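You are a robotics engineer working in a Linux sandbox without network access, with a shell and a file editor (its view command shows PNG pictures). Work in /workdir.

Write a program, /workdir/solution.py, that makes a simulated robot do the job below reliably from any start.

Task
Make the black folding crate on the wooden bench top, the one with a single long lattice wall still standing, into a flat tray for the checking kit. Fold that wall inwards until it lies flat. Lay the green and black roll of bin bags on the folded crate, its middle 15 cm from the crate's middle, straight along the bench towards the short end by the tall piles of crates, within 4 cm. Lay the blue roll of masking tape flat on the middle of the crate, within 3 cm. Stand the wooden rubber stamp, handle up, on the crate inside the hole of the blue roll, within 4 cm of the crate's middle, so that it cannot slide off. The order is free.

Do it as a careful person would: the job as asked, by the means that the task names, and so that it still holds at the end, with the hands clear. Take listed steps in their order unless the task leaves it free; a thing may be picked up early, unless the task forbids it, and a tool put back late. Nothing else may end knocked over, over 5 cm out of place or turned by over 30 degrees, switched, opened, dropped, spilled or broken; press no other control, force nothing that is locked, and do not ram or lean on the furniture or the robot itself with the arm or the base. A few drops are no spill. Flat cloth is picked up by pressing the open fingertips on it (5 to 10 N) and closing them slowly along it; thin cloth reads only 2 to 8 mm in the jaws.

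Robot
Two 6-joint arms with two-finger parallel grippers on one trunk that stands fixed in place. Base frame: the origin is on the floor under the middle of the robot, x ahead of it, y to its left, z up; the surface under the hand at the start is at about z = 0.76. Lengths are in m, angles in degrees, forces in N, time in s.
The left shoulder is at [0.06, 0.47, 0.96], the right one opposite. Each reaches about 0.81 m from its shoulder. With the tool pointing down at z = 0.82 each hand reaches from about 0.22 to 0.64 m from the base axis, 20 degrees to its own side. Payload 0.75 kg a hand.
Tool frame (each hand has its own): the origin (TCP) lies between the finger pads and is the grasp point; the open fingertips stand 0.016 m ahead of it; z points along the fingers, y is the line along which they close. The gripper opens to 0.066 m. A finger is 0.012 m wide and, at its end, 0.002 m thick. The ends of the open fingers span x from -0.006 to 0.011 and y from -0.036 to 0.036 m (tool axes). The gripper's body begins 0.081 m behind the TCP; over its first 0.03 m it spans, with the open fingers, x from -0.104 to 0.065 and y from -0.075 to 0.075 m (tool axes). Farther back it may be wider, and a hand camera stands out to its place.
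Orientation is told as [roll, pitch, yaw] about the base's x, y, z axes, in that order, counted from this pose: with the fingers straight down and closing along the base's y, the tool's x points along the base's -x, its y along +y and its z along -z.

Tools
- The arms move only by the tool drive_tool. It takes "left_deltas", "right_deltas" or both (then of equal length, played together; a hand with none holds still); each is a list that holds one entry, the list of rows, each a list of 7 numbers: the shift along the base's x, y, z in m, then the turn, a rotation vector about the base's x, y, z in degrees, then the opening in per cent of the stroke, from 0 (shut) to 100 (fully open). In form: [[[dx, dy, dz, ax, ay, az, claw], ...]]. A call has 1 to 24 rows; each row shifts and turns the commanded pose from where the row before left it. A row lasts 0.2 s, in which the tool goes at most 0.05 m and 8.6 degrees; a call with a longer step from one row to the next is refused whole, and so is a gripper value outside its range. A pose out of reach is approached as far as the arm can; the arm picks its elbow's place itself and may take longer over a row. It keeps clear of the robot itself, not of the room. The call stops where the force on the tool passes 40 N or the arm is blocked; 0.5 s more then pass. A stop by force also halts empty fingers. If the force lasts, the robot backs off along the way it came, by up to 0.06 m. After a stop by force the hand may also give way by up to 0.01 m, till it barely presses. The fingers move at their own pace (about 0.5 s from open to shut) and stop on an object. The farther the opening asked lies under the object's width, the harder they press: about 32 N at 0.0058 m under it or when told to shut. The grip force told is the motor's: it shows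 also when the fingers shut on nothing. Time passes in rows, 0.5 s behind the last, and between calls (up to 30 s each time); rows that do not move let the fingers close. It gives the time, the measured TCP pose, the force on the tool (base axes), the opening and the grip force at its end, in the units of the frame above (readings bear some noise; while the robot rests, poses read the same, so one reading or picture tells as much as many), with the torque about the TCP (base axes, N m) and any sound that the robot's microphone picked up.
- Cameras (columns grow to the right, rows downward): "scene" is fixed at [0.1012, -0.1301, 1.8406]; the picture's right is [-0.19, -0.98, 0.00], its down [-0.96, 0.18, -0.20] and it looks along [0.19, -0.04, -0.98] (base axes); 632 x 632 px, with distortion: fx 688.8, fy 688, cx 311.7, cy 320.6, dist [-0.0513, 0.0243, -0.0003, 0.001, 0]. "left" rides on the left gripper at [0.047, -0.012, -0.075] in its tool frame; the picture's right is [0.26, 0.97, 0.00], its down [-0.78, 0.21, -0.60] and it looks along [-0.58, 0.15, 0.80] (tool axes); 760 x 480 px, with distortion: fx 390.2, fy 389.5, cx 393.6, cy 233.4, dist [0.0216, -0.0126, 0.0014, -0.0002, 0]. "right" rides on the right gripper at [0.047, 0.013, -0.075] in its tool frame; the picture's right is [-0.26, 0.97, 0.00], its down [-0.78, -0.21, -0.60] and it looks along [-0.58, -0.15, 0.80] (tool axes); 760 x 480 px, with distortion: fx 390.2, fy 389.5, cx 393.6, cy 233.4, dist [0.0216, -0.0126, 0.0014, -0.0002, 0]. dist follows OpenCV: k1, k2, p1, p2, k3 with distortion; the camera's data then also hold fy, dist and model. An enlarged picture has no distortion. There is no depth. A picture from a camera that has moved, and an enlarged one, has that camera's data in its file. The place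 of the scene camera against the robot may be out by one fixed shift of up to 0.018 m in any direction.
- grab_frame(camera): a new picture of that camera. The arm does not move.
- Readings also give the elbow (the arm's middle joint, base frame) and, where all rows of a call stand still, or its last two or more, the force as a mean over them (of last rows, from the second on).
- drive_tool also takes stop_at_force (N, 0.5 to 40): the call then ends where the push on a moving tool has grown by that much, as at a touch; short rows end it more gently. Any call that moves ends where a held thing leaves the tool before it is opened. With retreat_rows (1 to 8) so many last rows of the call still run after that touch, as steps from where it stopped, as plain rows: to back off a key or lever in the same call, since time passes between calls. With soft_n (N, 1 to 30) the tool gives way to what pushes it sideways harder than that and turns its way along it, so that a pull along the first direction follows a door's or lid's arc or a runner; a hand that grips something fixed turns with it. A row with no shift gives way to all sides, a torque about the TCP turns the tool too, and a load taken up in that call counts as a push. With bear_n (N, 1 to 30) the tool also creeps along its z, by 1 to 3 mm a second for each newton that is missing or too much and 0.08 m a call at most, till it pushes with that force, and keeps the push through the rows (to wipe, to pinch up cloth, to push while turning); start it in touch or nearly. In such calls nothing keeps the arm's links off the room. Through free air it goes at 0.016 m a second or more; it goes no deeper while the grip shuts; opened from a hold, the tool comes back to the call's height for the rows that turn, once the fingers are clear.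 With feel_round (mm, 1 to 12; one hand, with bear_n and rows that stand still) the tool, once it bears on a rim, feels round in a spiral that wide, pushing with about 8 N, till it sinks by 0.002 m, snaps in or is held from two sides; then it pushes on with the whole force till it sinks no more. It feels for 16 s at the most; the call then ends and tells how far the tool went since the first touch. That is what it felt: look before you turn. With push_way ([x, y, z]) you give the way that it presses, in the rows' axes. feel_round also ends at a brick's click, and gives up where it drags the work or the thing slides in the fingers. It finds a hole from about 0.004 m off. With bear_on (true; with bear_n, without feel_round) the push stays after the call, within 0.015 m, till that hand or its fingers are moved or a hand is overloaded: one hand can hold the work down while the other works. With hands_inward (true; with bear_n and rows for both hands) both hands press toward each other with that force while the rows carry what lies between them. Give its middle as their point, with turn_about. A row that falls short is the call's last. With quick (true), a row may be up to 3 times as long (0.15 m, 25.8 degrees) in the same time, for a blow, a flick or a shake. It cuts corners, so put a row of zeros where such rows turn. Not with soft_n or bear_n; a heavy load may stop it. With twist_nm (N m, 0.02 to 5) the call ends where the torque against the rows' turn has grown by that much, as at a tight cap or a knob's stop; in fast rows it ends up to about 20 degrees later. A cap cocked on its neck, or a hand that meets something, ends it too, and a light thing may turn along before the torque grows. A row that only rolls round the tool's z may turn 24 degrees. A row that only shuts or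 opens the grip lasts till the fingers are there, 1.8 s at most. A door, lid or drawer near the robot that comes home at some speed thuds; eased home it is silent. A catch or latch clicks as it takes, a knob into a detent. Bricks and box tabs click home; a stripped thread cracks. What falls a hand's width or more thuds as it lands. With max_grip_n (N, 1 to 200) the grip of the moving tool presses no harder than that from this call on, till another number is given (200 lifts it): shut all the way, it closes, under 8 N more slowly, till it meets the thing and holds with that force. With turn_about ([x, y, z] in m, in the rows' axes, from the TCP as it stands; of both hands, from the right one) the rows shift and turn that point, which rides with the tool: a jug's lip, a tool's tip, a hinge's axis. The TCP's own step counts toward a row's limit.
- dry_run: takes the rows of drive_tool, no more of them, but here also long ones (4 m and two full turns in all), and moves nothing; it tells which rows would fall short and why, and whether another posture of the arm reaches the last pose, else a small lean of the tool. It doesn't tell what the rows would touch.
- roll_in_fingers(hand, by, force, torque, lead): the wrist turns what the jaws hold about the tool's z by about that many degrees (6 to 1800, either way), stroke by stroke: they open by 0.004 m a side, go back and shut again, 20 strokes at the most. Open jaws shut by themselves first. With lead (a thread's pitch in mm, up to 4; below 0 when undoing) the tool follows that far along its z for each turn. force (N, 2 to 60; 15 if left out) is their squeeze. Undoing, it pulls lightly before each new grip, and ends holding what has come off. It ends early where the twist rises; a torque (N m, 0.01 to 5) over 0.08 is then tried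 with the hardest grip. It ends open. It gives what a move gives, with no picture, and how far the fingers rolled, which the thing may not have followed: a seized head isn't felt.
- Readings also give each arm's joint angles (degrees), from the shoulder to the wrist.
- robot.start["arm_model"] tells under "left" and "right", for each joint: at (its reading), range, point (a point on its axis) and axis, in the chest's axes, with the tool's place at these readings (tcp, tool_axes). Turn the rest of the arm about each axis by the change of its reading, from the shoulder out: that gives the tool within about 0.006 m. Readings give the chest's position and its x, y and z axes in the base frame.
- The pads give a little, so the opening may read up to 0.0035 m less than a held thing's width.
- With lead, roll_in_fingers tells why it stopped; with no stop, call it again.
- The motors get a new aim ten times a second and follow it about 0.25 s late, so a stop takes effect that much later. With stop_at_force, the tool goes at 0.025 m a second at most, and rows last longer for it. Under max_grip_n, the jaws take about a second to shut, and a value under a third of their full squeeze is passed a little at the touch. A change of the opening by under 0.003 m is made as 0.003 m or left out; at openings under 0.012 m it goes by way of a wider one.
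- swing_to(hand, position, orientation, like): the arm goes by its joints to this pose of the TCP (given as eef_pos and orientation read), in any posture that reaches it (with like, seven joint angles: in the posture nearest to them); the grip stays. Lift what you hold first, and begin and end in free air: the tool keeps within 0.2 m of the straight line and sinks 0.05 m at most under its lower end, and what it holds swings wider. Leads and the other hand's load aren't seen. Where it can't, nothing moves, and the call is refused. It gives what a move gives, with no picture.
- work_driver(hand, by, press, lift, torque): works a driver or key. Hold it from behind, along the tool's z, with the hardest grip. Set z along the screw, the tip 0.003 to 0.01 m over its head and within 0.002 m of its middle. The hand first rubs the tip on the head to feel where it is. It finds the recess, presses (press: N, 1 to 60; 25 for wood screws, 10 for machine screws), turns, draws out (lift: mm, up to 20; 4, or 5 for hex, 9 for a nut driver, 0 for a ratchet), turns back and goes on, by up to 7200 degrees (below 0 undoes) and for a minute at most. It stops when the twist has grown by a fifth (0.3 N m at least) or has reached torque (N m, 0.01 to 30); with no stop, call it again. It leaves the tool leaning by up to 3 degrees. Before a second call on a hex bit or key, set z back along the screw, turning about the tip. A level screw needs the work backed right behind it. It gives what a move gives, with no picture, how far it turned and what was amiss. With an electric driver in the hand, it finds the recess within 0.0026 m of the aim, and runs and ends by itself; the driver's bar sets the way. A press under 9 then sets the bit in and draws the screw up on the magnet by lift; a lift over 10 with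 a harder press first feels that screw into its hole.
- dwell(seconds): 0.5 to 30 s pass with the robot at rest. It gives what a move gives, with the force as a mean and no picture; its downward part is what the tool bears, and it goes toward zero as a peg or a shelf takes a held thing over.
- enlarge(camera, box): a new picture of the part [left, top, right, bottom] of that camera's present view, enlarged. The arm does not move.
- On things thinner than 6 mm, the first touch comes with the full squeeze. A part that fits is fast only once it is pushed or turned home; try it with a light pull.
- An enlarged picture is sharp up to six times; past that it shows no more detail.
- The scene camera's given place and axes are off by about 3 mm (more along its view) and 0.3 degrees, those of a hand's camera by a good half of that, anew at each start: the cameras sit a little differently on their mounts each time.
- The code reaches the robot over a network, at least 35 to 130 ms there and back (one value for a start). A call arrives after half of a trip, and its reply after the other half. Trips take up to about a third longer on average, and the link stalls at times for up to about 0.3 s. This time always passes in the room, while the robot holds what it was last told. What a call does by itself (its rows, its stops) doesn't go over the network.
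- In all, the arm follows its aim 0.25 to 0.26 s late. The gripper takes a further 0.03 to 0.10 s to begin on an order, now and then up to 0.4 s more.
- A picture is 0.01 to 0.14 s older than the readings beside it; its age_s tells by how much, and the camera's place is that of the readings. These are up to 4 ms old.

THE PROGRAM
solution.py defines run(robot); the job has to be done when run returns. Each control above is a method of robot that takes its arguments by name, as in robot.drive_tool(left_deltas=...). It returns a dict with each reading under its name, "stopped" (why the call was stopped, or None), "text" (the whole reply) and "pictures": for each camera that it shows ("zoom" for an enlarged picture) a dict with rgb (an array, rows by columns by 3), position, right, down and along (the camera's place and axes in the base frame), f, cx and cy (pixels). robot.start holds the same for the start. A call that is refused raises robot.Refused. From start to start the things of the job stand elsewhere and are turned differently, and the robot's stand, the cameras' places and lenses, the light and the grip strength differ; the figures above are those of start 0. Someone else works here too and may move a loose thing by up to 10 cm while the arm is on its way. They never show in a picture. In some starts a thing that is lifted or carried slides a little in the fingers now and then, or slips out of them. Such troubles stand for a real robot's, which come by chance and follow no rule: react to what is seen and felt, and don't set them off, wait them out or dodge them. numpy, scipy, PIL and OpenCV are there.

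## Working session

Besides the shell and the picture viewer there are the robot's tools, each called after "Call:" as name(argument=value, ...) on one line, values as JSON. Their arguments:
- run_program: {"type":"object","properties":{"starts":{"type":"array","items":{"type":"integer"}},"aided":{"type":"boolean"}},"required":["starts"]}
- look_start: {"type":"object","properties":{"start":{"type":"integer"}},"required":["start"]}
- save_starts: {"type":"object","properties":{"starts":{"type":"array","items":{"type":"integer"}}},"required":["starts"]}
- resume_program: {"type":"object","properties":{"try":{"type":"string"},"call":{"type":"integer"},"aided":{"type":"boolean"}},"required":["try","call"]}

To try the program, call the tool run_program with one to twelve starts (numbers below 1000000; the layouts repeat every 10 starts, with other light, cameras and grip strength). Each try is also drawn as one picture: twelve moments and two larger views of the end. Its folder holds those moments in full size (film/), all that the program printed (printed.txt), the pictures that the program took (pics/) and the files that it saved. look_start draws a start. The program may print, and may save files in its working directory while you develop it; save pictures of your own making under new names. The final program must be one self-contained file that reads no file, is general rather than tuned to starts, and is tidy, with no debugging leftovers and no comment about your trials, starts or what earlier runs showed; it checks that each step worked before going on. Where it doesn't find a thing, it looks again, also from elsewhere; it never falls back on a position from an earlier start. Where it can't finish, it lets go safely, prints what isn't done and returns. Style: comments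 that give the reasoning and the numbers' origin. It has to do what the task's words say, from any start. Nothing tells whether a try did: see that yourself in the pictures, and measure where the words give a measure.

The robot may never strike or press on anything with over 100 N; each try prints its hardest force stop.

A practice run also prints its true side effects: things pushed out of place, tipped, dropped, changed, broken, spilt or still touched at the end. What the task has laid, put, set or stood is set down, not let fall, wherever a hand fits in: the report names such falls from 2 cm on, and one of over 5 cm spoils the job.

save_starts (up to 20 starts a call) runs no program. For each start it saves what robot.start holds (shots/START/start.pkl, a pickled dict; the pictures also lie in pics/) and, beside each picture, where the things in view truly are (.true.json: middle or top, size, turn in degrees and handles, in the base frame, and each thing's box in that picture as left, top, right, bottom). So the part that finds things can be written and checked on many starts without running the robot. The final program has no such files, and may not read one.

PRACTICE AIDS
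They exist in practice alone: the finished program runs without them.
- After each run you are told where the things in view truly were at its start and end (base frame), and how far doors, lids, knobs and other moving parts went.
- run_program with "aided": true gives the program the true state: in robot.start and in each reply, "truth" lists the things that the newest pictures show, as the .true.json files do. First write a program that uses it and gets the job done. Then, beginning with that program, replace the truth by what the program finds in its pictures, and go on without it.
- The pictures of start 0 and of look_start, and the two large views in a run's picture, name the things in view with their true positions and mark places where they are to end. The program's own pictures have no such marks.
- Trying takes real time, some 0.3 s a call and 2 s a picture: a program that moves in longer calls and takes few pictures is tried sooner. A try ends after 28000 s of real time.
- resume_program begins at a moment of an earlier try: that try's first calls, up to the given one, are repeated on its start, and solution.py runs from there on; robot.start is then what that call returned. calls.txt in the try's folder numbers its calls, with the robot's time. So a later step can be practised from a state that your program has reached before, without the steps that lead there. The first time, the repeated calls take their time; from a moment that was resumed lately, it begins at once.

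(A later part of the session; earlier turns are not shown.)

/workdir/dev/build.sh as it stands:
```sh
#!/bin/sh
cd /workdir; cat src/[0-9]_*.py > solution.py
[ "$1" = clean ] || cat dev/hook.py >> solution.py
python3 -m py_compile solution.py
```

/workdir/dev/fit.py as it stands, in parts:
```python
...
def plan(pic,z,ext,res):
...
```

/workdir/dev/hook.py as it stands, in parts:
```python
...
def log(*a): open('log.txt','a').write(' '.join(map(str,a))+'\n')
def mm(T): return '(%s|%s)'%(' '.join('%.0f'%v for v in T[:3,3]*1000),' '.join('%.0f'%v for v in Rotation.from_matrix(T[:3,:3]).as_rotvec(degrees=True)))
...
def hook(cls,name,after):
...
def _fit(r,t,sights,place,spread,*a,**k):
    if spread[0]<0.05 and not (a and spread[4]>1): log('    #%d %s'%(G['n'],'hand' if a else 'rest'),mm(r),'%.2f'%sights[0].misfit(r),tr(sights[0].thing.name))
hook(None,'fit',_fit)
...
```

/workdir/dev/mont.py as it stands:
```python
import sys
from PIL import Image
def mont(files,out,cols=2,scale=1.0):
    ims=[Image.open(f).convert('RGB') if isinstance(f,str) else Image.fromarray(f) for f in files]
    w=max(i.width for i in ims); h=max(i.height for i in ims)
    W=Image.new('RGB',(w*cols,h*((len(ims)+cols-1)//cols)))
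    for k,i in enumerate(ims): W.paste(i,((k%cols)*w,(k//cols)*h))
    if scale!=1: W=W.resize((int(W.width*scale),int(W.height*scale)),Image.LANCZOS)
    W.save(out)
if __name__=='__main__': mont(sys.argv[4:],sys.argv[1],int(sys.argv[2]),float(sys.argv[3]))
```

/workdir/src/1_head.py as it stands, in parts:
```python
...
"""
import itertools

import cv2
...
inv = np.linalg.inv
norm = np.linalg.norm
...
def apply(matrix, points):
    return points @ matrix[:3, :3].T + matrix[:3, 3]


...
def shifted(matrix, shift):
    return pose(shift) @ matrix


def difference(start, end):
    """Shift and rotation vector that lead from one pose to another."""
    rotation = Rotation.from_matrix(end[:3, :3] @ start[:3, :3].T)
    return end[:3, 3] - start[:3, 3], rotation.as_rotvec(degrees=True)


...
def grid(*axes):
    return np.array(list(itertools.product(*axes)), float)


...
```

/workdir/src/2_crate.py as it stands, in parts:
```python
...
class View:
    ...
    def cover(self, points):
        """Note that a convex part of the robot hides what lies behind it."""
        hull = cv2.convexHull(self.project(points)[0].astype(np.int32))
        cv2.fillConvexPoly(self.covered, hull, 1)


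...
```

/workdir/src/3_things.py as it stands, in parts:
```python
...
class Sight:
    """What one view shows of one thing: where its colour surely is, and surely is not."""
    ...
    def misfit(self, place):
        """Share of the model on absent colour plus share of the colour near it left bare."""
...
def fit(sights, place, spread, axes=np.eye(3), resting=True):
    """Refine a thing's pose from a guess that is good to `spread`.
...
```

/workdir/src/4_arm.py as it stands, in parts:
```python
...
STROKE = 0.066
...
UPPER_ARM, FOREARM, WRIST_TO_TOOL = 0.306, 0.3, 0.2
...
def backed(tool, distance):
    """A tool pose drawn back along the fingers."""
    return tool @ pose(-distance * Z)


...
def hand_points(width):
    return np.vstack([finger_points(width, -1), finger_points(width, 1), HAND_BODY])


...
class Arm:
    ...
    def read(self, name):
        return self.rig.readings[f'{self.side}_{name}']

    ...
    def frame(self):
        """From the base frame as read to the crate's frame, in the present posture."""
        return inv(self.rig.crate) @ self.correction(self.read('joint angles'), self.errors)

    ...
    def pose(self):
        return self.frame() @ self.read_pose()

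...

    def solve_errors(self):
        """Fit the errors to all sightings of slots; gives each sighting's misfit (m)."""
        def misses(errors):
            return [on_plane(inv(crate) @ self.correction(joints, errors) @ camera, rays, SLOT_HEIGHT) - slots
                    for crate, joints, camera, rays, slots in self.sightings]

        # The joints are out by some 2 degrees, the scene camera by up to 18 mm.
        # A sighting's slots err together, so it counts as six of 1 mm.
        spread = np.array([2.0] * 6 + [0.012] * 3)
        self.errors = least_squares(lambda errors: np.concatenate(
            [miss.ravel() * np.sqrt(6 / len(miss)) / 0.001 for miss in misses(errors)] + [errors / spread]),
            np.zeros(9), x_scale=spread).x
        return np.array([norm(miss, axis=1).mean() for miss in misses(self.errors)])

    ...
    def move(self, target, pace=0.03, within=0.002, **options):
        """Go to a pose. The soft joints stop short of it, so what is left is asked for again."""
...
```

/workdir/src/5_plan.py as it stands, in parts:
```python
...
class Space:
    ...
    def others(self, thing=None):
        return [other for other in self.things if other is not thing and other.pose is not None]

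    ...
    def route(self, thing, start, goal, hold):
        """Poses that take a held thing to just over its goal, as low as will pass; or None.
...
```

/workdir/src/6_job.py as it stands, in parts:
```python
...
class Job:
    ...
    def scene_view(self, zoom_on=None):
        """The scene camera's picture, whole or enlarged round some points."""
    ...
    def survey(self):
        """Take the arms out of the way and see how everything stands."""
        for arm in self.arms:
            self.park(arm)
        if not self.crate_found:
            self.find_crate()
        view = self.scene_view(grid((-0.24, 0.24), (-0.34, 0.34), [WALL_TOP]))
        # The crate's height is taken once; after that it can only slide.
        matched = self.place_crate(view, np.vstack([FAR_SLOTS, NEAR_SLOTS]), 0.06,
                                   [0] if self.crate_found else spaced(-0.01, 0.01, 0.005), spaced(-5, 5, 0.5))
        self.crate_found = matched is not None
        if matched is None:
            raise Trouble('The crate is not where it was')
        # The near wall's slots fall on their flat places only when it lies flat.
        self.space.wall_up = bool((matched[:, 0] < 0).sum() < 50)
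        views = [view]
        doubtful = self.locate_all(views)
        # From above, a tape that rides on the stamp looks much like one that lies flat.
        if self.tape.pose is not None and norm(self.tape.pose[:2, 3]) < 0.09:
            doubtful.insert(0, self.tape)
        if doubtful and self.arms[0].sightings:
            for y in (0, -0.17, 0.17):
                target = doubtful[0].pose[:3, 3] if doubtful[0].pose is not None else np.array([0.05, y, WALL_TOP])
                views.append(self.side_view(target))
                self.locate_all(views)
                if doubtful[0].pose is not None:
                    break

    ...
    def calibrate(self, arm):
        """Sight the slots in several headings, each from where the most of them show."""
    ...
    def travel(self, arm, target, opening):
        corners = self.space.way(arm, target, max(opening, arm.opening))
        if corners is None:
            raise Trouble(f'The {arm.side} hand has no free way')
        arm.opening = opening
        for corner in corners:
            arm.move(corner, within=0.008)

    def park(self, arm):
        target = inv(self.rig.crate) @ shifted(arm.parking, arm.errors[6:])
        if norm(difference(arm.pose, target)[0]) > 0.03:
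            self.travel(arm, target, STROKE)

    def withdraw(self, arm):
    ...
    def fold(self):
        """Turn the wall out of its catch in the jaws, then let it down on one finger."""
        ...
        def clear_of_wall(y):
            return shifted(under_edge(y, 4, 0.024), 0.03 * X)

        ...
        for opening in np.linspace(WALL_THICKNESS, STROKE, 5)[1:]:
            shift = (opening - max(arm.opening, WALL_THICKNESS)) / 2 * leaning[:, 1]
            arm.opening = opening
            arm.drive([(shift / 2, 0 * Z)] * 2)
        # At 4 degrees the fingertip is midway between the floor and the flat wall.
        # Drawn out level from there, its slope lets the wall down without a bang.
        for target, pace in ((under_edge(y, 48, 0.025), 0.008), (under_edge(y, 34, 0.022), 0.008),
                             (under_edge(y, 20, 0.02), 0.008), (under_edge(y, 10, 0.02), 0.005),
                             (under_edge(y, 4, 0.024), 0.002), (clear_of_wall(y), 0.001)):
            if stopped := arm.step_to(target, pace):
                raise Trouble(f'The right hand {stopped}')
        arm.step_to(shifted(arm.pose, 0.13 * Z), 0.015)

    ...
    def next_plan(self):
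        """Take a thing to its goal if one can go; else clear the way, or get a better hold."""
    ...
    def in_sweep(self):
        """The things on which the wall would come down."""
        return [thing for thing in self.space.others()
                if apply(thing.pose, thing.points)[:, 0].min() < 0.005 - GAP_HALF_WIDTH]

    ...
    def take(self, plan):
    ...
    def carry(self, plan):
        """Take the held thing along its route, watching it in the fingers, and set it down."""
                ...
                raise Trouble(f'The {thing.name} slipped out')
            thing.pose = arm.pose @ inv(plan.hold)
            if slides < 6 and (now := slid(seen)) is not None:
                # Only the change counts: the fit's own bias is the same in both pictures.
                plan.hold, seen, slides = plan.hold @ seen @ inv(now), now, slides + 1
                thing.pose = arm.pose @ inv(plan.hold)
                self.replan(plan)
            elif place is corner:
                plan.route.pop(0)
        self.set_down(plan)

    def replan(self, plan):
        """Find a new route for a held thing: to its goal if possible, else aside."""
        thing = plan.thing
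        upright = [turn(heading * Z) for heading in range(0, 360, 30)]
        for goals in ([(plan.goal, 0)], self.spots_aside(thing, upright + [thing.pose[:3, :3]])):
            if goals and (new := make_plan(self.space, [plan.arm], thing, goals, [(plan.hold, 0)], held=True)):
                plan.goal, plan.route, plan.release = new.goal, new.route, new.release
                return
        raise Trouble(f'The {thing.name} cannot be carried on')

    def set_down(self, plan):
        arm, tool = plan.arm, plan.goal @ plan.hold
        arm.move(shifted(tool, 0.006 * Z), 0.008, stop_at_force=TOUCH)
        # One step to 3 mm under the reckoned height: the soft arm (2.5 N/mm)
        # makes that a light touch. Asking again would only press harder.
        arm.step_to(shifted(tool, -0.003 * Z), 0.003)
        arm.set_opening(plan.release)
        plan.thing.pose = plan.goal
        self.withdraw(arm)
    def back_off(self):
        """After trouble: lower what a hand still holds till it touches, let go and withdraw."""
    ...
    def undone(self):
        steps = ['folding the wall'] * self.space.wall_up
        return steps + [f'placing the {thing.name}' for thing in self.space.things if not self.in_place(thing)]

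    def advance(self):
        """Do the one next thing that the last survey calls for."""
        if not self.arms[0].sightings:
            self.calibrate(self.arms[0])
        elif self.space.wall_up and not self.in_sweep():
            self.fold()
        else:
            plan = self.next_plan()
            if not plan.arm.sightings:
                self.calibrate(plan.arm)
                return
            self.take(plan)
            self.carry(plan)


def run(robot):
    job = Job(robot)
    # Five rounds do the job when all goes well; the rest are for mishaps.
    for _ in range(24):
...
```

```bash
cd /workdir && cat > solution.py <<'E'
def run(robot):
    robot.dwell(seconds=30)
    robot.dwell(seconds=30)
E
sed -n '/^#2[6-9] /,/^#38 /p' runs/010_start3/moves.txt | head -14 | cut -c1-200; grep -v "slots\|masking tape (104\|masking tape (105" runs/010_start3/log.txt | cut -c1-230 | sed -n '11,56p'
```

```text
#26 r n2  [-4.9 -0.2  3.9] [ 317.7 -232.9  870.5] F[7.5, 3.0, -0.2] w0.0289
#27 r n2  [-4.9 -0.2  3.9] [ 310.9 -234.3  868.3] F[14.4, 7.3, -5.0] w0.041
#28 r n2  [-4.9 -0.2  3.9] [ 305.3 -235.2  871. ] F[15.9, 8.0, -5.3] w0.0536
#29 r n2  [-4.9 -0.2  3.9] [ 300.6 -235.6  875.3] F[15.2, 7.0, -4.9] w0.0661
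#30 r n5  [23.3  3.1 29.6] [ 320.4 -231.4  900. ] F[-1.1, 0.6, -10.4] w0.0661
#31 r n5  [ 27.8   1.6 -18.7] [ 347.9 -228.5  895.1] F[-13.5, -5.2, 1.3] w0.0661
#32 r n6  [ 17.5  -0.1 -42.9] [ 368.1 -229.1  854.8] F[-8.8, -5.9, 2.9] w0.0661
#33 r n6  [  4.2  -0.7 -26.4] [ 370.9 -230.1  827.3] F[-8.2, -4.6, 3.5] w0.0661
#34 r n9  [  1.   -0.2 -16.8] [ 372.7 -230.   810.1] F[-8.1, -4.9, 3.5] w0.0661
#35 r n24  [23.6 -1.2  0.2] [ 395.3 -229.   808.4] F[-17.0, -7.2, 2.8] w0.0661
#36 r n6  [ 5.9 -0.3  0.1] [ 400.6 -228.   808.7] F[-16.6, -7.7, 3.2] w0.0661
#37 r n9  [  0.2  -8.2 129.7] [ 401.7 -236.9  920.7] F[0.0, 0.8, -7.0] w0.0661
#38 r n14  [-136.7 -343.3  141.4] [ 267.2 -577.  1074.4] F[0.9, -0.2, -4.9] w0.0661
    rubber stamp (119 -0 81|-0 0 0) 0.00 true(120 -1 81|yaw -90 tilt 0) 
  plan cpu 0.4 roll of bin bags ('right', 'take', '(120 -181 68|-0 -10 -0)', 'd 0.482', 'goal', '(0 -150 68|0 0 0)', 'put', '(0 -150 68|0 -10 0)', 'open 66 66', ['(120 -181 85|0 -0 -0)', '(0 -150 85|0 0 0)'])
    #43 rest (117 -178 68|-0 0 -0) 0.00 true(120 -181 69|yaw 0 tilt 2)
    #45 rest (117 -178 68|0 -0 0) 0.00 true(120 -181 69|yaw 0 tilt 2)
    #48 rest (117 -178 68|0 -0 -0) 0.00 true(120 -181 69|yaw 0 tilt 2)
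  #49 take done
    #50 rest (117 -177 68|0 -0 -0) 0.00 true(120 -180 69|yaw 0 tilt 2)
    #50 hand (116 -177 69|0 -0 -0) 0.00 true(120 -180 69|yaw 0 tilt 2)
    #54 hand (119 -181 87|-0 0 -0) 0.00 true(124 -185 85|yaw 0 tilt 2)
    #60 hand (50 -164 87|-1 0 -0) 0.00 true(57 -167 84|yaw -1 tilt 2)
    #63 hand (-3 -149 88|0 -0 0) 0.00 true(3 -152 87|yaw 0 tilt 1)
  plan cpu 0.1 roll of bin bags ('right', 'take', '(2 -150 83|1 -10 0)', 'd 0.384', 'goal', '(0 -150 68|0 0 0)', 'put', '(4 -151 64|0 -10 -0)', 'open 0 66', ['(-2 -149 88|0 -0 0)', '(0 -150 88|0 0 0)'])
    #64 hand (-5 -149 89|-0 -0 0) 0.00 true(3 -152 87|yaw 0 tilt 1)
    #65 hand (-4 -149 89|-0 -0 0) 0.00 true(3 -152 87|yaw 0 tilt 1)
  #71 set_down done
#74 t=114 survey cpu 2 crate (428 -144 760|0 -0 -0) wall_up False moved [-2.  0.  0.] -0.0
    roll of bin bags (7 -151 68|-0 -0 -0) 0.00 true(6 -152 69|yaw 0 tilt 2) OK
    rubber stamp (120 -0 81|-0 0 1) 0.00 true(120 -1 81|yaw -90 tilt 0) 
  plan cpu 0.3 rubber stamp ('right', 'take', '(120 -0 100|6 -23 30)', 'd 0.510', 'goal', '(0 0 47|0 0 0)', 'put', '(0 0 66|6 -23 30)', 'open 58 52', ['(120 -0 99|-0 0 1)', '(0 0 99|0 0 0)'])
    #77 rest (120 1 81|-0 0 -0) 0.04 true(120 -1 81|yaw -90 tilt 0)
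    #79 rest (121 1 81|-0 0 -5) 0.03 true(120 -1 81|yaw -90 tilt 0)
    #82 rest (124 2 81|-0 0 -0) 0.05 true(120 -1 81|yaw -90 tilt 0)
  #85 take done
    #86 rest (124 1 81|-0 0 -0) 0.03 true(120 -1 81|yaw -90 tilt 0)
    #86 hand (125 1 80|0 0 -0) 0.03 true(120 -1 81|yaw -90 tilt 0)
    #90 hand (118 -1 96|0 1 1) 0.02 true(114 -4 97|yaw -89 tilt 1)
    #97 hand (44 -1 96|0 1 0) 0.05 true(42 -3 97|yaw -89 tilt 2)
    #100 hand (-3 -1 99|1 0 -0) 0.02 true(-5 -1 98|yaw -89 tilt 2)
  #107 set_down done
#110 t=158 survey cpu 2 crate (428 -144 760|0 -0 -0) wall_up False moved [-2.  0.  0.] -0.0
    roll of bin bags (6 -151 68|-0 -0 -0) 0.00 true(6 -152 69|yaw 0 tilt 2) OK
    rubber stamp (-5 -2 47|-0 -0 1) 0.00 true(-5 -2 47|yaw -89 tilt 0) OK
  plan cpu 4.0 masking tape ('right', 'take', '(116 105 64|5 -42 14)', 'd 0.528', 'goal', '(-5 -2 55|0 0 -15)', 'put', '(-5 -49 64|-0 -42 0)', 'open 44 38', ['(104 150 75|0 -0 0)', '(50 74 75|0 -0 -7)', '(50 74 115|0 -0 -7)', '(-5
    #113 rest (106 150 55|-0 -0 -1) 0.00 true(105 150 54|yaw -90 tilt 0)
    #115 rest (105 151 55|-0 -0 -3) 0.00 true(105 150 54|yaw -90 tilt 0)
    #117 rest (103 152 55|-0 -0 -7) 0.00 true(105 150 54|yaw -90 tilt 0)
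  #120 take done
    #121 rest (100 153 55|-0 -0 -12) 0.00 true(101 151 55|yaw -85 tilt 1)
    #121 hand (98 153 55|-0 -0 -12) 0.00 true(101 151 55|yaw -85 tilt 1)
    #125 hand (104 150 76|0 0 -0) 0.00 true(107 149 76|yaw -74 tilt 3)
    #132 hand (56 92 77|-0 0 -6) 0.00 true(64 92 76|yaw -80 tilt 2)
    #135 hand (43 73 77|0 -0 -8) 0.01 true(52 73 76|yaw -82 tilt 2)
    #138 hand (46 75 116|-0 0 -8) 0.00 true(50 73 115|yaw -82 tilt 2)
    #143 hand (5 18 117|-0 -0 -13) 0.00 true(7 15 117|yaw -87 tilt 2)
    #146 hand (-8 -1 116|0 -0 -16) 0.00 true(-5 -4 115|yaw -90 tilt 3)
  #154 set_down done
```

Call:
run_program(starts=[2], aided=true)

```text
start 2: the program ran to its end; ended at 61 s after 2 calls; force stops 0; side effects: none; picture: runs/011_start2/film.png
truly, at the start (base frame, m): side flap middle [0.208, -0.182, 0.858], turned to 90.0 degrees (shut 0.0, open 90.0); roll of bin bags middle [0.514, -0.361, 0.829], turned 0.0 degrees; folding crate middle [0.393, -0.181, 0.782], turned -90.0 degrees; masking tape middle [0.497, -0.03, 0.814], turned -90.0 degrees; rubber stamp middle [0.513, -0.18, 0.841], turned -90.0 degrees; release bar middle [0.392, -0.039, 0.779], slid to -0.0 (shut 0.0, open 0.007); end flap middle [0.392, 0.022, 0.777], turned to -0.0 degrees (shut 0.0, open 90.0); end flap middle [0.395, -0.385, 0.777], turned to -0.0 degrees (shut 0.0, open 90.0); release bar middle [0.395, -0.323, 0.779], slid to -0.0 (shut 0.0, open 0.007); side flap middle [0.498, -0.18, 0.794], turned to -0.0 degrees (shut 0.0, open 90.0); red tape scrap middle [0.512, 0.172, 0.765], its own corners [[0.539, 0.2, 0.774], [0.476, 0.154, 0.76], [0.485, 0.141, 0.76], [0.546, 0.193, 0.761]], 97% lying open; labelled clamshell lid middle [0.722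, -0.27, 0.923], turned to 180.6 degrees (shut 0.0, open 180.0); labelled clamshell lid middle [0.722, -0.27, 0.917], turned to 180.6 degrees (shut 0.0, open 180.0); vegetable label middle [0.719, -0.258, 0.915], turned 93.0 degrees; clamshell lid middle [0.73, 0.06, 1.026], turned to 180.0 degrees (shut 0.0, open 180.0); clamshell lid middle [0.73, 0.06, 1.031], turned to 180.0 degrees (shut 0.0, open 180.0)
truly, at the end (base frame, m): side flap middle [0.208, -0.182, 0.858], turned to 90.0 degrees (shut 0.0, open 90.0); roll of bin bags middle [0.514, -0.361, 0.829], turned 0.0 degrees; folding crate middle [0.393, -0.181, 0.782], turned -90.0 degrees; masking tape middle [0.497, -0.03, 0.814], turned -90.0 degrees; rubber stamp middle [0.513, -0.18, 0.841], turned -90.0 degrees; release bar middle [0.392, -0.039, 0.779], slid to -0.0 (shut 0.0, open 0.007); end flap middle [0.392, 0.022, 0.777], turned to -0.0 degrees (shut 0.0, open 90.0); end flap middle [0.395, -0.385, 0.777], turned to -0.0 degrees (shut 0.0, open 90.0); release bar middle [0.395, -0.323, 0.779], slid to -0.0 (shut 0.0, open 0.007); side flap middle [0.498, -0.18, 0.794], turned to -0.0 degrees (shut 0.0, open 90.0); red tape scrap middle [0.512, 0.172, 0.765], its own corners [[0.539, 0.2, 0.774], [0.476, 0.154, 0.76], [0.485, 0.141, 0.76], [0.546, 0.193, 0.761]], 97% lying open; labelled clamshell lid middle [0.722, -0.27, 0.923], turned to 180.6 degrees (shut 0.0, open 180.0); labelled clamshell lid middle [0.722, -0.27, 0.917], turned to 180.6 degrees (shut 0.0, open 180.0); vegetable label middle [0.719, -0.258, 0.915], turned 93.0 degrees; clamshell lid middle [0.73, 0.06, 1.026], turned to 180.0 degrees (shut 0.0, open 180.0); clamshell lid middle [0.73, 0.06, 1.031], turned to 180.0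 degrees (shut 0.0, open 180.0)
truly, parts that move: side flap turns from 0 (shut) to 90 (open) degrees: 90 at the start, 90 to 90 on the way, 90 at the end; release bar slides from 0 (shut) to 7 (open) mm: -0 at the start, -0 to -0 on the way, -0 at the end; end flap turns from 0 (shut) to 90 (open) degrees: -0 at the start, -0 to -0 on the way, -0 at the end; end flap turns from 0 (shut) to 90 (open) degrees: -0 at the start, -0 to -0 on the way, -0 at the end; side flap turns from 0 (shut) to 90 (open) degrees: -0 at the start, -0 to -0 on the way, -0 at the end; labelled clamshell lid turns from 0 (shut) to 180 (open) degrees: 180.6 at the start, 180.6 to 180.6 on the way, 180.6 at the end; labelled clamshell lid turns from 0 (shut) to 180 (open) degrees: 180.6 at the start, 180.6 to 180.6 on the way, 180.6 at the end; clamshell lid turns from 0 (shut) to 180 (open) degrees: 180 at the start, 180 to 180 on the way, 180 at the end
```

```bash
cd /workdir && python3 - <<'E'
import pickle,glob,collections
for r in ('010_start2','010_start8','010_start3','010_start7'):
    seen=collections.OrderedDict()
    for f in sorted(glob.glob(f'runs/{r}/p[0-9]*.pkl')):
        for t in pickle.load(open(f,'rb'))['truth']:
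            if t['name']=='side flap': seen.setdefault((tuple(round(v,2) for v in t['centre']),round(t['now'])),f[-7:-4])
    print(r,dict(seen))
    L=open(f'runs/{r}/moves.txt').read().split('\n'); i=[k for k,l in enumerate(L) if 'bear_n' in l][0]
    print('   ','\n    '.join(l[:110] for l in L[i-1:i+3]))
E
```

```text
010_start2 {((0.21, -0.18, 0.86), 90): '004', ((0.5, -0.18, 0.79), 0): '008', ((0.29, -0.18, 0.79), 0): '045'}
    #26 r n1  [0. 0. 0.] [ 216.4 -264.9  894.3] F[0.6, -1.2, 6.8] w0.0156
    #27 r n18 {'bear_n': 15} [0. 0. 0.] [ 251.4 -267.5  886.4] F[-8.2, -15.5, 21.0] w0.0163
    #28 r n2  [2.2 0.8 8.7] [ 251.1 -267.4  886.2] F[-8.9, -12.7, -0.6] w0.0163
    #29 r n9  [0. 0. 0.] [ 282.9 -265.5  869.3] F[-17.8, -13.9, 2.1] w0.0161
010_start8 {((0.24, -0.15, 0.86), 90): '004', ((0.53, -0.15, 0.79), 0): '008', ((0.32, -0.15, 0.79), 0): '046'}
    #28 r n1  [0. 0. 0.] [ 241.3 -231.2  901.3] F[0.1, -1.2, 1.0] w0.0158
    #29 r n18 {'bear_n': 15} [0. 0. 0.] [ 277.5 -227.9  898.5] F[-7.4, -4.4, 22.4] w0.0159
    #30 r n2  [ 2.8 -0.8  8.5] [ 277.5 -227.7  898.5] F[-6.2, -0.1, 7.9] w0.0158
    #31 r n9  [0. 0. 0.] [ 315.4 -228.7  884.3] F[-0.9, 3.6, 16.7] w0.0158
010_start3 {((0.26, -0.15, 0.86), 90): '003', ((0.55, -0.15, 0.79), 0): '007', ((0.33, -0.15, 0.79), 0): '040', ((0.54, -0.15, 0.79), 0): '043'}
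    #22 r n1  [0. 0. 0.] [ 251.4 -232.3  894. ] F[1.2, -0.1, 6.8] w0.0156
    #23 r n18 {'bear_n': 15} [0. 0. 0.] [ 285.4 -230.2  890.8] F[-8.9, -8.8, 21.6] w0.016
    #24 r n2  [ 2.8 -0.4  8.6] [ 286.  -230.1  890.3] F[-6.3, -4.4, 6.2] w0.0156
    #25 r n9  [0. 0. 0.] [ 320.1 -229.4  876.5] F[-6.5, -2.7, 11.1] w0.0156
010_start7 {((0.24, -0.13, 0.86), 90): '004', ((0.53, -0.13, 0.79), 0): '008', ((0.32, -0.12, 0.79), 0): '046', ((0.53, -0.12, 0.79), 0): '049'}
    #28 r n1  [0. 0. 0.] [ 240.5 -204.1  895.2] F[-0.9, 0.6, -0.5] w0.0159
    #29 r n18 {'bear_n': 15} [0. 0. 0.] [ 280.1 -203.5  888. ] F[-8.1, -15.4, 19.9] w0.0165
    #30 r n2  [ 2.3 -0.3  8.7] [ 279.7 -203.5  887.8] F[-8.3, -9.9, 3.1] w0.0162
    #31 r n9  [0. 0. 0.] [ 311.7 -204.3  869.6] F[-13.1, -11.7, 3.9] w0.0159
```

```bash
cd /workdir && ls runs/010_start2/film runs/010_start2/pics | head -40 | tr '\n' ' '; f=$(ls runs/010_start2/film/*.png); python3 dev/mont.py /tmp/m.png 2 1 $(echo "$f" | head -1) $(echo "$f" | sed -n 12p)
```

```text
runs/010_start2/film: 00_0s.png 01_14s.png 02_35s.png 03_46s.png 04_68s.png 05_88s.png 06_104s.png 07_128s.png 08_150s.png 09_176s.png 10_208s.png 11_245s.png  runs/010_start2/pics: 000_left.json 000_left.png 000_right.json 000_right.png 000_scene.json 000_scene.png 005_scene.json 005_scene.png 006_zoom.json 006_zoom.png 007_right.json 007_right.png 010_right.json 010_right.png 013_right.json 013_right.png 017_right.json 017_right.png 020_right.json 020_right.png 024_zoom.json 024_zoom.png 056_zoom.json 056_zoom.png 060_right.json 
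```

View /tmp/m.png

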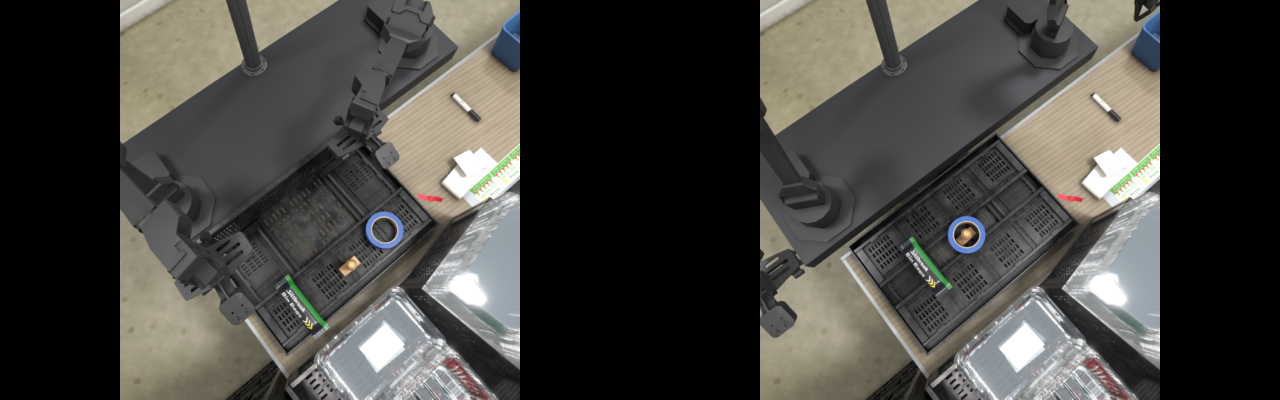

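```bash
cd /workdir && python3 - <<'E'
p='src/6_job.py'; s=open(p).read()
s=s.replace("(clear_of_wall(y), 0.001)):","(clear_of_wall(y), 0.0007)):")
s=s.replace('''                plan.route.pop(0)
        self.set_down(plan)
''','''                plan.route.pop(0)
        if thing is self.tape:
            self.aim_from_above(plan, corner)
        self.set_down(plan)

    def aim_from_above(self, plan, place):
        """Bring the held tape truly to a pose, as the scene camera sees it.

        The hand may be 10 mm from its reckoned place, but the finger in the
        hole passes the stamp's handle by only 5 mm.
        """
        arm, thing = plan.arm, plan.thing
        view = self.scene_view(grid((-0.15, 0.15), (-0.15, 0.15), [0]) + place[:3, 3])
        for part in arm.outlines():
            view.cover(part)
        sight = Sight(view, thing, self.space.others(thing))
        seen = fit([sight], thing.pose, (0.01, 0.01, 0.001, 0.1, 0.1, 0.1), resting=False)
        if sight.misfit(seen) < 0.15 and norm(seen[:3, 3] - thing.pose[:3, 3]) < 0.025:
            plan.hold = inv(seen) @ arm.pose
            arm.move(place @ plan.hold, 0.008)
''')
old=s[s.index("def run(robot):"):]
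new='''def run(robot):
    job = Job(robot)

    def attempt(step):
        try:
            return step()
        except (Trouble, robot.Refused) as trouble:
            print(f'{trouble}.')
            with contextlib.suppress(Trouble, robot.Refused):
                job.back_off()
            return False

    # Six rounds do the job when all goes well; the rest are for mishaps.
    done = any(attempt(job.advance) for _ in range(24))
    attempt(job.clear_view if done else job.survey)
    print('Not done: ' + ', '.join(job.undone()) if job.undone() else 'The wall lies flat and the kit is in place.')
'''
s=s.replace(old,new)
old=s[s.index("    def advance(self):"):s.index("def run(robot):")]
new='''    def advance(self):
        """See how things stand and do the one next thing. Tells whether all was in place."""
        self.survey()
        if not self.undone():
            return True
        if not self.arms[0].sightings:
            self.calibrate(self.arms[0])
        elif self.space.wall_up and not self.in_sweep():
            self.fold()
        elif not (plan := self.next_plan()).arm.sightings:
            self.calibrate(plan.arm)
        else:
            self.take(plan)
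            self.carry(plan)
        return False


'''
s=s.replace(old,new)
s=s.replace('''        for arm in self.arms:
            self.park(arm)
        if not self.crate_found:''','''        self.clear_view()
        if not self.crate_found:''')
s=s.replace('''    def park(self, arm):
        target = inv(self.rig.crate) @ shifted(arm.parking, arm.errors[6:])
        if norm(difference(arm.pose, target)[0]) > 0.03:
            self.travel(arm, target, STROKE)
''','''    def clear_view(self):
        for arm in self.arms:
            target = inv(self.rig.crate) @ shifted(arm.parking, arm.errors[6:])
            if norm(difference(arm.pose, target)[0]) > 0.03:
                self.travel(arm, target, STROKE)
''')
open(p,'w').write(s)
p='src/1_head.py'; s=open(p).read()
s=s.replace("import itertools\n","import contextlib\nimport itertools\n"); open(p,'w').write(s)
p='src/4_arm.py'; s=open(p).read()
s=s.replace('''    def solve_errors(self):''','''    def outlines(self):
        """Points whose hulls enclose the hand and the forearm, which is 0.1 m thick at most."""
        joints = backed(self.pose, WRIST_TO_TOOL)[:3, 3], apply(self.frame(), np.array(self.read('elbow')))
        return (apply(self.pose, 1.2 * hand_points(self.width)),
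                np.vstack([joint + grid(*[(-0.05, 0.05)] * 3) for joint in joints]))

    def solve_errors(self):''')
open(p,'w').write(s)
p='dev/hook.py'; s=open(p).read()
s=s.replace("""log('    #%d %s'%(G['n'],'hand' if a else 'rest')""","""log('    #%d %s'%(G['n'],'hand' if a else 'ABOVE' if k else 'rest')""")
open(p,'w').write(s)
E
sh dev/build.sh && echo built
```

```text
built
```

Call:
run_program(starts=[0,1,5,6,9,7], aided=true)

```text
start 0: the program ran to its end; ended at 256 s after 186 calls; force stops 0; side effects: none; picture: runs/012_start0/film.png
truly, at the start (base frame, m): side flap middle [0.247, -0.145, 0.858], turned to 90.0 degrees (shut 0.0, open 90.0); roll of bin bags middle [0.552, -0.326, 0.829], turned 0.0 degrees; folding crate middle [0.432, -0.145, 0.782], turned -90.0 degrees; masking tape middle [0.537, 0.005, 0.814], turned -90.0 degrees; rubber stamp middle [0.552, -0.145, 0.841], turned -90.0 degrees; end flap middle [0.432, 0.058, 0.777], turned to -0.0 degrees (shut 0.0, open 90.0); release bar middle [0.432, -0.003, 0.779], slid to -0.0 (shut 0.0, open 0.007); end flap middle [0.432, -0.348, 0.777], turned to -0.0 degrees (shut 0.0, open 90.0); side flap middle [0.537, -0.145, 0.794], turned to -0.0 degrees (shut 0.0, open 90.0); release bar middle [0.432, -0.287, 0.779], slid to -0.0 (shut 0.0, open 0.007); red tape scrap middle [0.562, 0.222, 0.765], its own corners [[0.589, 0.25, 0.774], [0.526, 0.204, 0.76], [0.535, 0.191, 0.76], [0.596, 0.243, 0.761]], 97% lying open; clamshell lid middle [0.78, 0.111, 1.026], turned to 180.0 degrees (shut 0.0, open 180.0); clamshell lid middle [0.78, 0.111, 1.031], turned to 180.0 degrees (shut 0.0, open 180.0); clamshell lid middle [0.78, 0.111, 1.02], turned to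 180.0 degrees (shut 0.0, open 180.0); clamshell lid middle [0.78, 0.111, 1.037], turned to 180.0 degrees (shut 0.0, open 180.0); clamshell lid middle [0.78, 0.111, 1.043], turned to 180.0 degrees (shut 0.0, open 180.0)
truly, at the end (base frame, m): side flap middle [0.327, -0.145, 0.794], turned to -0.0 degrees (shut 0.0, open 90.0); roll of bin bags middle [0.442, -0.29, 0.829], turned 0.0 degrees; folding crate middle [0.432, -0.145, 0.782], turned -90.0 degrees; masking tape middle [0.429, -0.145, 0.814], turned -108.0 degrees; rubber stamp middle [0.433, -0.146, 0.807], turned -87.0 degrees; end flap middle [0.432, -0.348, 0.777], turned to -0.0 degrees (shut 0.0, open 90.0); release bar middle [0.432, -0.287, 0.779], slid to -0.0 (shut 0.0, open 0.007)
truly, parts that move: side flap turns from 0 (shut) to 90 (open) degrees: 90 at the start, -0 to 90 on the way, -0 at the end; end flap turns from 0 (shut) to 90 (open) degrees: -0 at the start, -0 to -0 on the way, -0 at the end; release bar slides from 0 (shut) to 7 (open) mm: -0 at the start, -0 to -0 on the way, -0 at the end; end flap turns from 0 (shut) to 90 (open) degrees: -0 at the start, -0 to -0 on the way, -0 at the end; side flap turns from 0 (shut) to 90 (open) degrees: -0 at the start, -0 to -0 on the way, -0 at the end; clamshell lid turns from 0 (shut) to 180 (open) degrees: 180 at the start, 180 to 180 on the way, 180 at the end; clamshell lid turns from 0 (shut) to 180 (open) degrees: 180 at the start, 180 to 180 on the way, 180 at the end; clamshell lid turns from 0 (shut) to 180 (open) degrees: 180 at the start, 180 to 180 on the way, 180 at the end
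The wall lies flat and the kit is in place.

start 1: the program ran to its end; ended at 291 s after 204 calls; force stops 0; side effects: none; picture: runs/012_start1/film.png
truly, at the start (base frame, m): side flap middle [0.239, -0.164, 0.858], turned to 90.0 degrees (shut 0.0, open 90.0); roll of bin bags middle [0.544, -0.345, 0.829], turned 0.0 degrees; folding crate middle [0.424, -0.164, 0.782], turned -90.0 degrees; masking tape middle [0.529, -0.014, 0.814], turned -90.0 degrees; rubber stamp middle [0.544, -0.164, 0.841], turned -90.0 degrees; release bar middle [0.424, -0.022, 0.779], slid to -0.0 (shut 0.0, open 0.007); end flap middle [0.424, 0.039, 0.777], turned to -0.0 degrees (shut 0.0, open 90.0); end flap middle [0.424, -0.367, 0.777], turned to -0.0 degrees (shut 0.0, open 90.0); release bar middle [0.424, -0.306, 0.779], slid to -0.0 (shut 0.0, open 0.007); side flap middle [0.529, -0.164, 0.794], turned to -0.0 degrees (shut 0.0, open 90.0); red tape scrap middle [0.562, 0.172, 0.765], its own corners [[0.589, 0.2, 0.774], [0.526, 0.154, 0.76], [0.535, 0.141, 0.76], [0.596, 0.193, 0.761]], 97% lying open
truly, at the end (base frame, m): side flap middle [0.321, -0.162, 0.794], turned to -0.0 degrees (shut 0.0, open 90.0); roll of bin bags middle [0.43, -0.312, 0.829], turned -1.0 degrees; folding crate middle [0.426, -0.162, 0.782], turned -90.0 degrees; masking tape middle [0.438, -0.157, 0.814], turned -106.0 degrees; rubber stamp middle [0.435, -0.157, 0.807], turned -88.0 degrees; marker pen middle [0.4, 0.5, 0.769], turned 0.0 degrees; end flap middle [0.425, -0.366, 0.777], turned to -0.0 degrees (shut 0.0, open 90.0); release bar middle [0.426, -0.304, 0.779], slid to -0.0 (shut 0.0, open 0.007)
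truly, parts that move: side flap turns from 0 (shut) to 90 (open) degrees: 90 at the start, 90 to 90 on the way, 90 at the end; release bar slides from 0 (shut) to 7 (open) mm: -0 at the start, -0 to -0 on the way, -0 at the end; end flap turns from 0 (shut) to 90 (open) degrees: -0 at the start, -0 to -0 on the way, -0 at the end; end flap turns from 0 (shut) to 90 (open) degrees: -0 at the start, -0 to -0 on the way, -0 at the end; side flap turns from 0 (shut) to 90 (open) degrees: -0 at the start, -0 to -0 on the way, -0 at the end; side flap turns from 0 (shut) to 90 (open) degrees: 90 at the start, -0 to 90 on the way, -0 at the end; end flap turns from 0 (shut) to 90 (open) degrees: -0 at the start, -0 to -0 on the way, -0 at the end; labelled clamshell lid turns from 0 (shut) to 180 (open) degrees: 180.6 at the start, 180.6 to 180.6 on the way, 180.6 at the end
The right hand stopped in row 4 (right hand): the held thing left the tool; the commanded pose is now the measured one.
The wall lies flat and the kit is in place.

start 5: the program ran to its end; ended at 235 s after 174 calls; force stops 0; side effects: none; picture: runs/012_start5/film.png
truly, at the start (base frame, m): side flap middle [0.2, -0.1, 0.858], turned to 90.0 degrees (shut 0.0, open 90.0); roll of bin bags middle [0.505, -0.281, 0.829], turned 0.0 degrees; folding crate middle [0.385, -0.1, 0.782], turned -90.0 degrees; masking tape middle [0.49, 0.05, 0.814], turned -90.0 degrees; rubber stamp middle [0.505, -0.1, 0.841], turned -90.0 degrees; release bar middle [0.385, 0.042, 0.779], slid to -0.0 (shut 0.0, open 0.007); end flap middle [0.385, 0.104, 0.777], turned to -0.0 degrees (shut 0.0, open 90.0); side flap middle [0.49, -0.1, 0.794], turned to -0.0 degrees (shut 0.0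, open 90.0); end flap middle [0.385, -0.303, 0.777], turned to -0.0 degrees (shut 0.0, open 90.0); release bar middle [0.385, -0.242, 0.779], slid to -0.0 (shut 0.0, open 0.007); red tape scrap middle [0.512, 0.221, 0.764], its own corners [[0.54, 0.249, 0.775], [0.476, 0.204, 0.76], [0.485, 0.191, 0.76], [0.546, 0.242, 0.762]], 96% lying open; clamshell lid middle [0.73, 0.111, 1.026], turned to 180.0 degrees (shut 0.0, open 180.0); clamshell lid middle [0.73, 0.111, 1.031], turned to 180.0 degrees (shut 0.0, open 180.0); clamshell lid middle [0.73, 0.111, 1.02], turned to 180.0 degrees (shut 0.0, open 180.0); clamshell lid middle [0.73, 0.111, 1.037], turned to 180.0 degrees (shut 0.0, open 180.0); clamshell lid middle [0.73, 0.111, 1.049], turned to 180.0 degrees (shut 0.0, open 180.0)
truly, at the end (base frame, m): side flap middle [0.279, -0.099, 0.794], turned to -0.0 degrees (shut 0.0, open 90.0); roll of bin bags middle [0.389, -0.248, 0.829], turned 0.0 degrees; folding crate middle [0.384, -0.099, 0.782], turned -90.0 degrees; masking tape middle [0.375, -0.102, 0.814], turned -89.0 degrees; rubber stamp middle [0.382, -0.097, 0.807], turned -92.0 degrees; end flap middle [0.383, -0.302, 0.777], turned to -0.0 degrees (shut 0.0, open 90.0)
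truly, parts that move: side flap turns from 0 (shut) to 90 (open) degrees: 90 at the start, 90 to 90 on the way, 90 at the end; release bar slides from 0 (shut) to 7 (open) mm: -0 at the start, -0 to -0 on the way, -0 at the end; end flap turns from 0 (shut) to 90 (open) degrees: -0 at the start, -0 to -0 on the way, -0 at the end; side flap turns from 0 (shut) to 90 (open) degrees: -0 at the start, -0 to -0 on the way, -0 at the end; end flap turns from 0 (shut) to 90 (open) degrees: -0 at the start, -0 to -0 on the way, -0 at the end; clamshell lid turns from 0 (shut) to 180 (open) degrees: 180 at the start, 180 to 180 on the way, 180 at the end; clamshell lid turns from 0 (shut) to 180 (open) degrees: 180 at the start, 180 to 180 on the way, 180 at the end; clamshell lid turns from 0 (shut) to 180 (open) degrees: 180 at the start, 180 to 180 on the way, 180 at the end
The wall lies flat and the kit is in place.

start 6: the program ran to its end; ended at 217 s after 151 calls; force stops 0; side effects: none; picture: runs/012_start6/film.png
truly, at the start (base frame, m): side flap middle [0.212, -0.17, 0.858], turned to 90.0 degrees (shut 0.0, open 90.0); roll of bin bags middle [0.52, -0.346, 0.829], turned 1.0 degrees; folding crate middle [0.397, -0.167, 0.782], turned -89.0 degrees; masking tape middle [0.499, -0.016, 0.814], turned -89.0 degrees; rubber stamp middle [0.517, -0.166, 0.841], turned -89.0 degrees; end flap middle [0.4, -0.371, 0.777], turned to -0.0 degrees (shut 0.0, open 90.0); release bar middle [0.399, -0.309, 0.779], slid to -0.0 (shut 0.0, open 0.007); marker pen middle [0.35, 0.55, 0.769], turned 0.0 degrees; spent backing paper middle [0.525, 0.379, 0.772], its own corners [[0.491, 0.487, 0.76], [0.461, 0.36, 0.801], [0.538, 0.348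, 0.805], [0.569, 0.49, 0.761]], 52% lying open; side flap middle [0.502, -0.166, 0.794], turned to -0.0 degrees (shut 0.0, open 90.0); vegetable label middle [0.607, 0.49, 0.761], turned -89.0 degrees; backing paper middle [0.607, 0.502, 0.76], turned to 0.0 degrees (shut 0.0, open 150.0); backing paper middle [0.609, 0.405, 0.76], turned to -0.0 degrees (shut 0.0, open 150.0); vegetable label middle [0.609, 0.393, 0.761], turned -89.0 degrees; vegetable label middle [0.605, 0.587, 0.761], turned -89.0 degrees; backing paper middle [0.605, 0.599, 0.76], turned to 0.0 degrees (shut 0.0, open 150.0)
truly, at the end (base frame, m): side flap middle [0.291, -0.169, 0.794], turned to -0.0 degrees (shut 0.0, open 90.0); roll of bin bags middle [0.4, -0.318, 0.829], turned 1.0 degrees; folding crate middle [0.395, -0.168, 0.782], turned -89.0 degrees; masking tape middle [0.395, -0.163, 0.814], turned -93.0 degrees; rubber stamp middle [0.393, -0.166, 0.807], turned -86.0 degrees; marker pen middle [0.35, 0.55, 0.769], turned 0.0 degrees; end flap middle [0.398, -0.371, 0.777], turned to -0.0 degrees (shut 0.0, open 90.0); scrap tub middle [0.3, 0.865, 0.825], turned -88.0 degrees; release bar middle [0.397, -0.31, 0.779], slid to -0.0 (shut 0.0, open 0.007); spent backing paper middle [0.525, 0.379, 0.772], its own corners [[0.491, 0.487, 0.76], [0.461, 0.36, 0.801], [0.538, 0.348, 0.805], [0.569, 0.49, 0.761]], 52% lying open
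truly, parts that move: side flap turns from 0 (shut) to 90 (open) degrees: 90 at the start, 90 to 90 on the way, 90 at the end; end flap turns from 0 (shut) to 90 (open) degrees: -0 at the start, -0 to -0 on the way, -0 at the end; release bar slides from 0 (shut) to 7 (open) mm: -0 at the start, -0 to -0 on the way, -0 at the end; side flap turns from 0 (shut) to 90 (open) degrees: -0 at the start, -0 to -0 on the way, -0 at the end; backing paper turns from 0 (shut) to 150 (open) degrees: 0 at the start, 0 to 0 on the way, 0 at the end; backing paper turns from 0 (shut) to 150 (open) degrees: -0 at the start, -0 to -0 on the way, -0 at the end; backing paper turns from 0 (shut) to 150 (open) degrees: 0 at the start, 0 to 0 on the way, 0 at the end; side flap turns from 0 (shut) to 90 (open) degrees: 90 at the start, -0 to 90 on the way, -0 at the end
The wall lies flat and the kit is in place.

start 9: the program ran to its end; ended at 240 s after 184 calls; force stops 0; side effects: none; picture: runs/012_start9/film.png
truly, at the start (base frame, m): side flap middle [0.254, -0.153, 0.858], turned to 90.0 degrees (shut 0.0, open 90.0); roll of bin bags middle [0.559, -0.334, 0.829], turned 0.0 degrees; folding crate middle [0.439, -0.153, 0.782], turned -90.0 degrees; masking tape middle [0.544, -0.003, 0.814], turned -90.0 degrees; rubber stamp middle [0.559, -0.153, 0.841], turned -90.0 degrees; release bar middle [0.439, -0.011, 0.779], slid to -0.0 (shut 0.0, open 0.007); end flap middle [0.439, 0.051, 0.777], turned to -0.0 degrees (shut 0.0, open 90.0); side flap middle [0.544, -0.153, 0.794], turned to -0.0 degrees (shut 0.0, open 90.0); release bar middle [0.439, -0.295, 0.779], slid to -0.0 (shut 0.0, open 0.007); end flap middle [0.439, -0.356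, 0.777], turned to -0.0 degrees (shut 0.0, open 90.0); red tape scrap middle [0.562, 0.172, 0.764], its own corners [[0.59, 0.2, 0.775], [0.526, 0.154, 0.76], [0.535, 0.141, 0.76], [0.596, 0.193, 0.762]], 95% lying open
truly, at the end (base frame, m): side flap middle [0.334, -0.153, 0.794], turned to -0.0 degrees (shut 0.0, open 90.0); roll of bin bags middle [0.454, -0.301, 0.829], turned 0.0 degrees; folding crate middle [0.439, -0.153, 0.782], turned -90.0 degrees; masking tape middle [0.435, -0.15, 0.814], turned -97.0 degrees; rubber stamp middle [0.438, -0.151, 0.807], turned -87.0 degrees; marker pen middle [0.4, 0.5, 0.769], turned 0.0 degrees; end flap middle [0.438, -0.357, 0.777], turned to -0.0 degrees (shut 0.0, open 90.0); release bar middle [0.438, -0.295, 0.779], slid to -0.0 (shut 0.0, open 0.007)
truly, parts that move: side flap turns from 0 (shut) to 90 (open) degrees: 90 at the start, -0 to 90 on the way, -0 at the end; release bar slides from 0 (shut) to 7 (open) mm: -0 at the start, -0 to -0 on the way, -0 at the end; end flap turns from 0 (shut) to 90 (open) degrees: -0 at the start, -0 to -0 on the way, -0 at the end; side flap turns from 0 (shut) to 90 (open) degrees: -0 at the start, -0 to -0 on the way, -0 at the end; end flap turns from 0 (shut) to 90 (open) degrees: -0 at the start, -0 to -0 on the way, -0 at the end; side flap turns from 0 (shut) to 90 (open) degrees: 90 at the start, -0 to 90 on the way, -0 at the end; end flap turns from 0 (shut) to 90 (open) degrees: -0 at the start, -0 to -0 on the way, -0 at the end; labelled clamshell lid turns from 0 (shut) to 180 (open) degrees: 180.6 at the start, 180.6 to 180.6 on the way, 180.6 at the end
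The wall lies flat and the kit is in place.

start 7: the program ran to its end; ended at 305 s after 210 calls; force stops 0; side effects: none; picture: runs/012_start7/film.png
truly, at the start (base frame, m): side flap middle [0.241, -0.127, 0.858], turned to 90.0 degrees (shut 0.0, open 90.0); roll of bin bags middle [0.546, -0.308, 0.829], turned 0.0 degrees; folding crate middle [0.426, -0.127, 0.782], turned -90.0 degrees; masking tape middle [0.531, 0.023, 0.814], turned -90.0 degrees; rubber stamp middle [0.546, -0.127, 0.841], turned -90.0 degrees; release bar middle [0.426, 0.015, 0.779], slid to -0.0 (shut 0.0, open 0.007); end flap middle [0.426, 0.076, 0.777], turned to -0.0 degrees (shut 0.0, open 90.0); side flap middle [0.531, -0.127, 0.794], turned to -0.0 degrees (shut 0.0, open 90.0); end flap middle [0.426, -0.331, 0.777], turned to -0.0 degrees (shut 0.0, open 90.0); release bar middle [0.426, -0.269, 0.779], slid to -0.0 (shut 0.0, open 0.007); red tape scrap middle [0.562, 0.222, 0.765], its own corners [[0.589, 0.25, 0.774], [0.526, 0.204, 0.76], [0.535, 0.191, 0.76], [0.596, 0.243, 0.761]], 97% lying open
truly, at the end (base frame, m): side flap middle [0.323, -0.125, 0.794], turned to -0.0 degrees (shut 0.0, open 90.0); roll of bin bags middle [0.437, -0.275, 0.829], turned 0.0 degrees; folding crate middle [0.428, -0.125, 0.782], turned -90.0 degrees; masking tape middle [0.43, -0.123, 0.814], turned -96.0 degrees; rubber stamp middle [0.431, -0.122, 0.807], turned -87.0 degrees; marker pen middle [0.4, 0.55, 0.769], turned 0.0 degrees; end flap middle [0.428, -0.329, 0.777], turned to -0.0 degrees (shut 0.0, open 90.0)
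truly, parts that move: side flap turns from 0 (shut) to 90 (open) degrees: 90 at the start, 90 to 90 on the way, 90 at the end; release bar slides from 0 (shut) to 7 (open) mm: -0 at the start, -0 to -0 on the way, -0 at the end; end flap turns from 0 (shut) to 90 (open) degrees: -0 at the start, -0 to -0 on the way, -0 at the end; side flap turns from 0 (shut) to 90 (open) degrees: -0 at the start, -0 to -0 on the way, -0 at the end; end flap turns from 0 (shut) to 90 (open) degrees: -0 at the start, -0 to -0 on the way, -0 at the end; side flap turns from 0 (shut) to 90 (open) degrees: 90 at the start, -0 to 90 on the way, -0 at the end; end flap turns from 0 (shut) to 90 (open) degrees: -0 at the start, -0 to -0 on the way, -0 at the end; labelled clamshell lid turns from 0 (shut) to 180 (open) degrees: 180.6 at the start, 180.6 to 180.6 on the way, 180.6 at the end
The right hand stopped in row 2 (right hand): the force on the tool changed by as much as was asked; the commanded pose now lies on the row's line, as far along as the tool got.
The right hand stopped in row 2 (right hand): the force on the tool changed by as much as was asked; the commanded pose now lies on the row's line, as far along as the tool got.
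The wall lies flat and the kit is in place.
```

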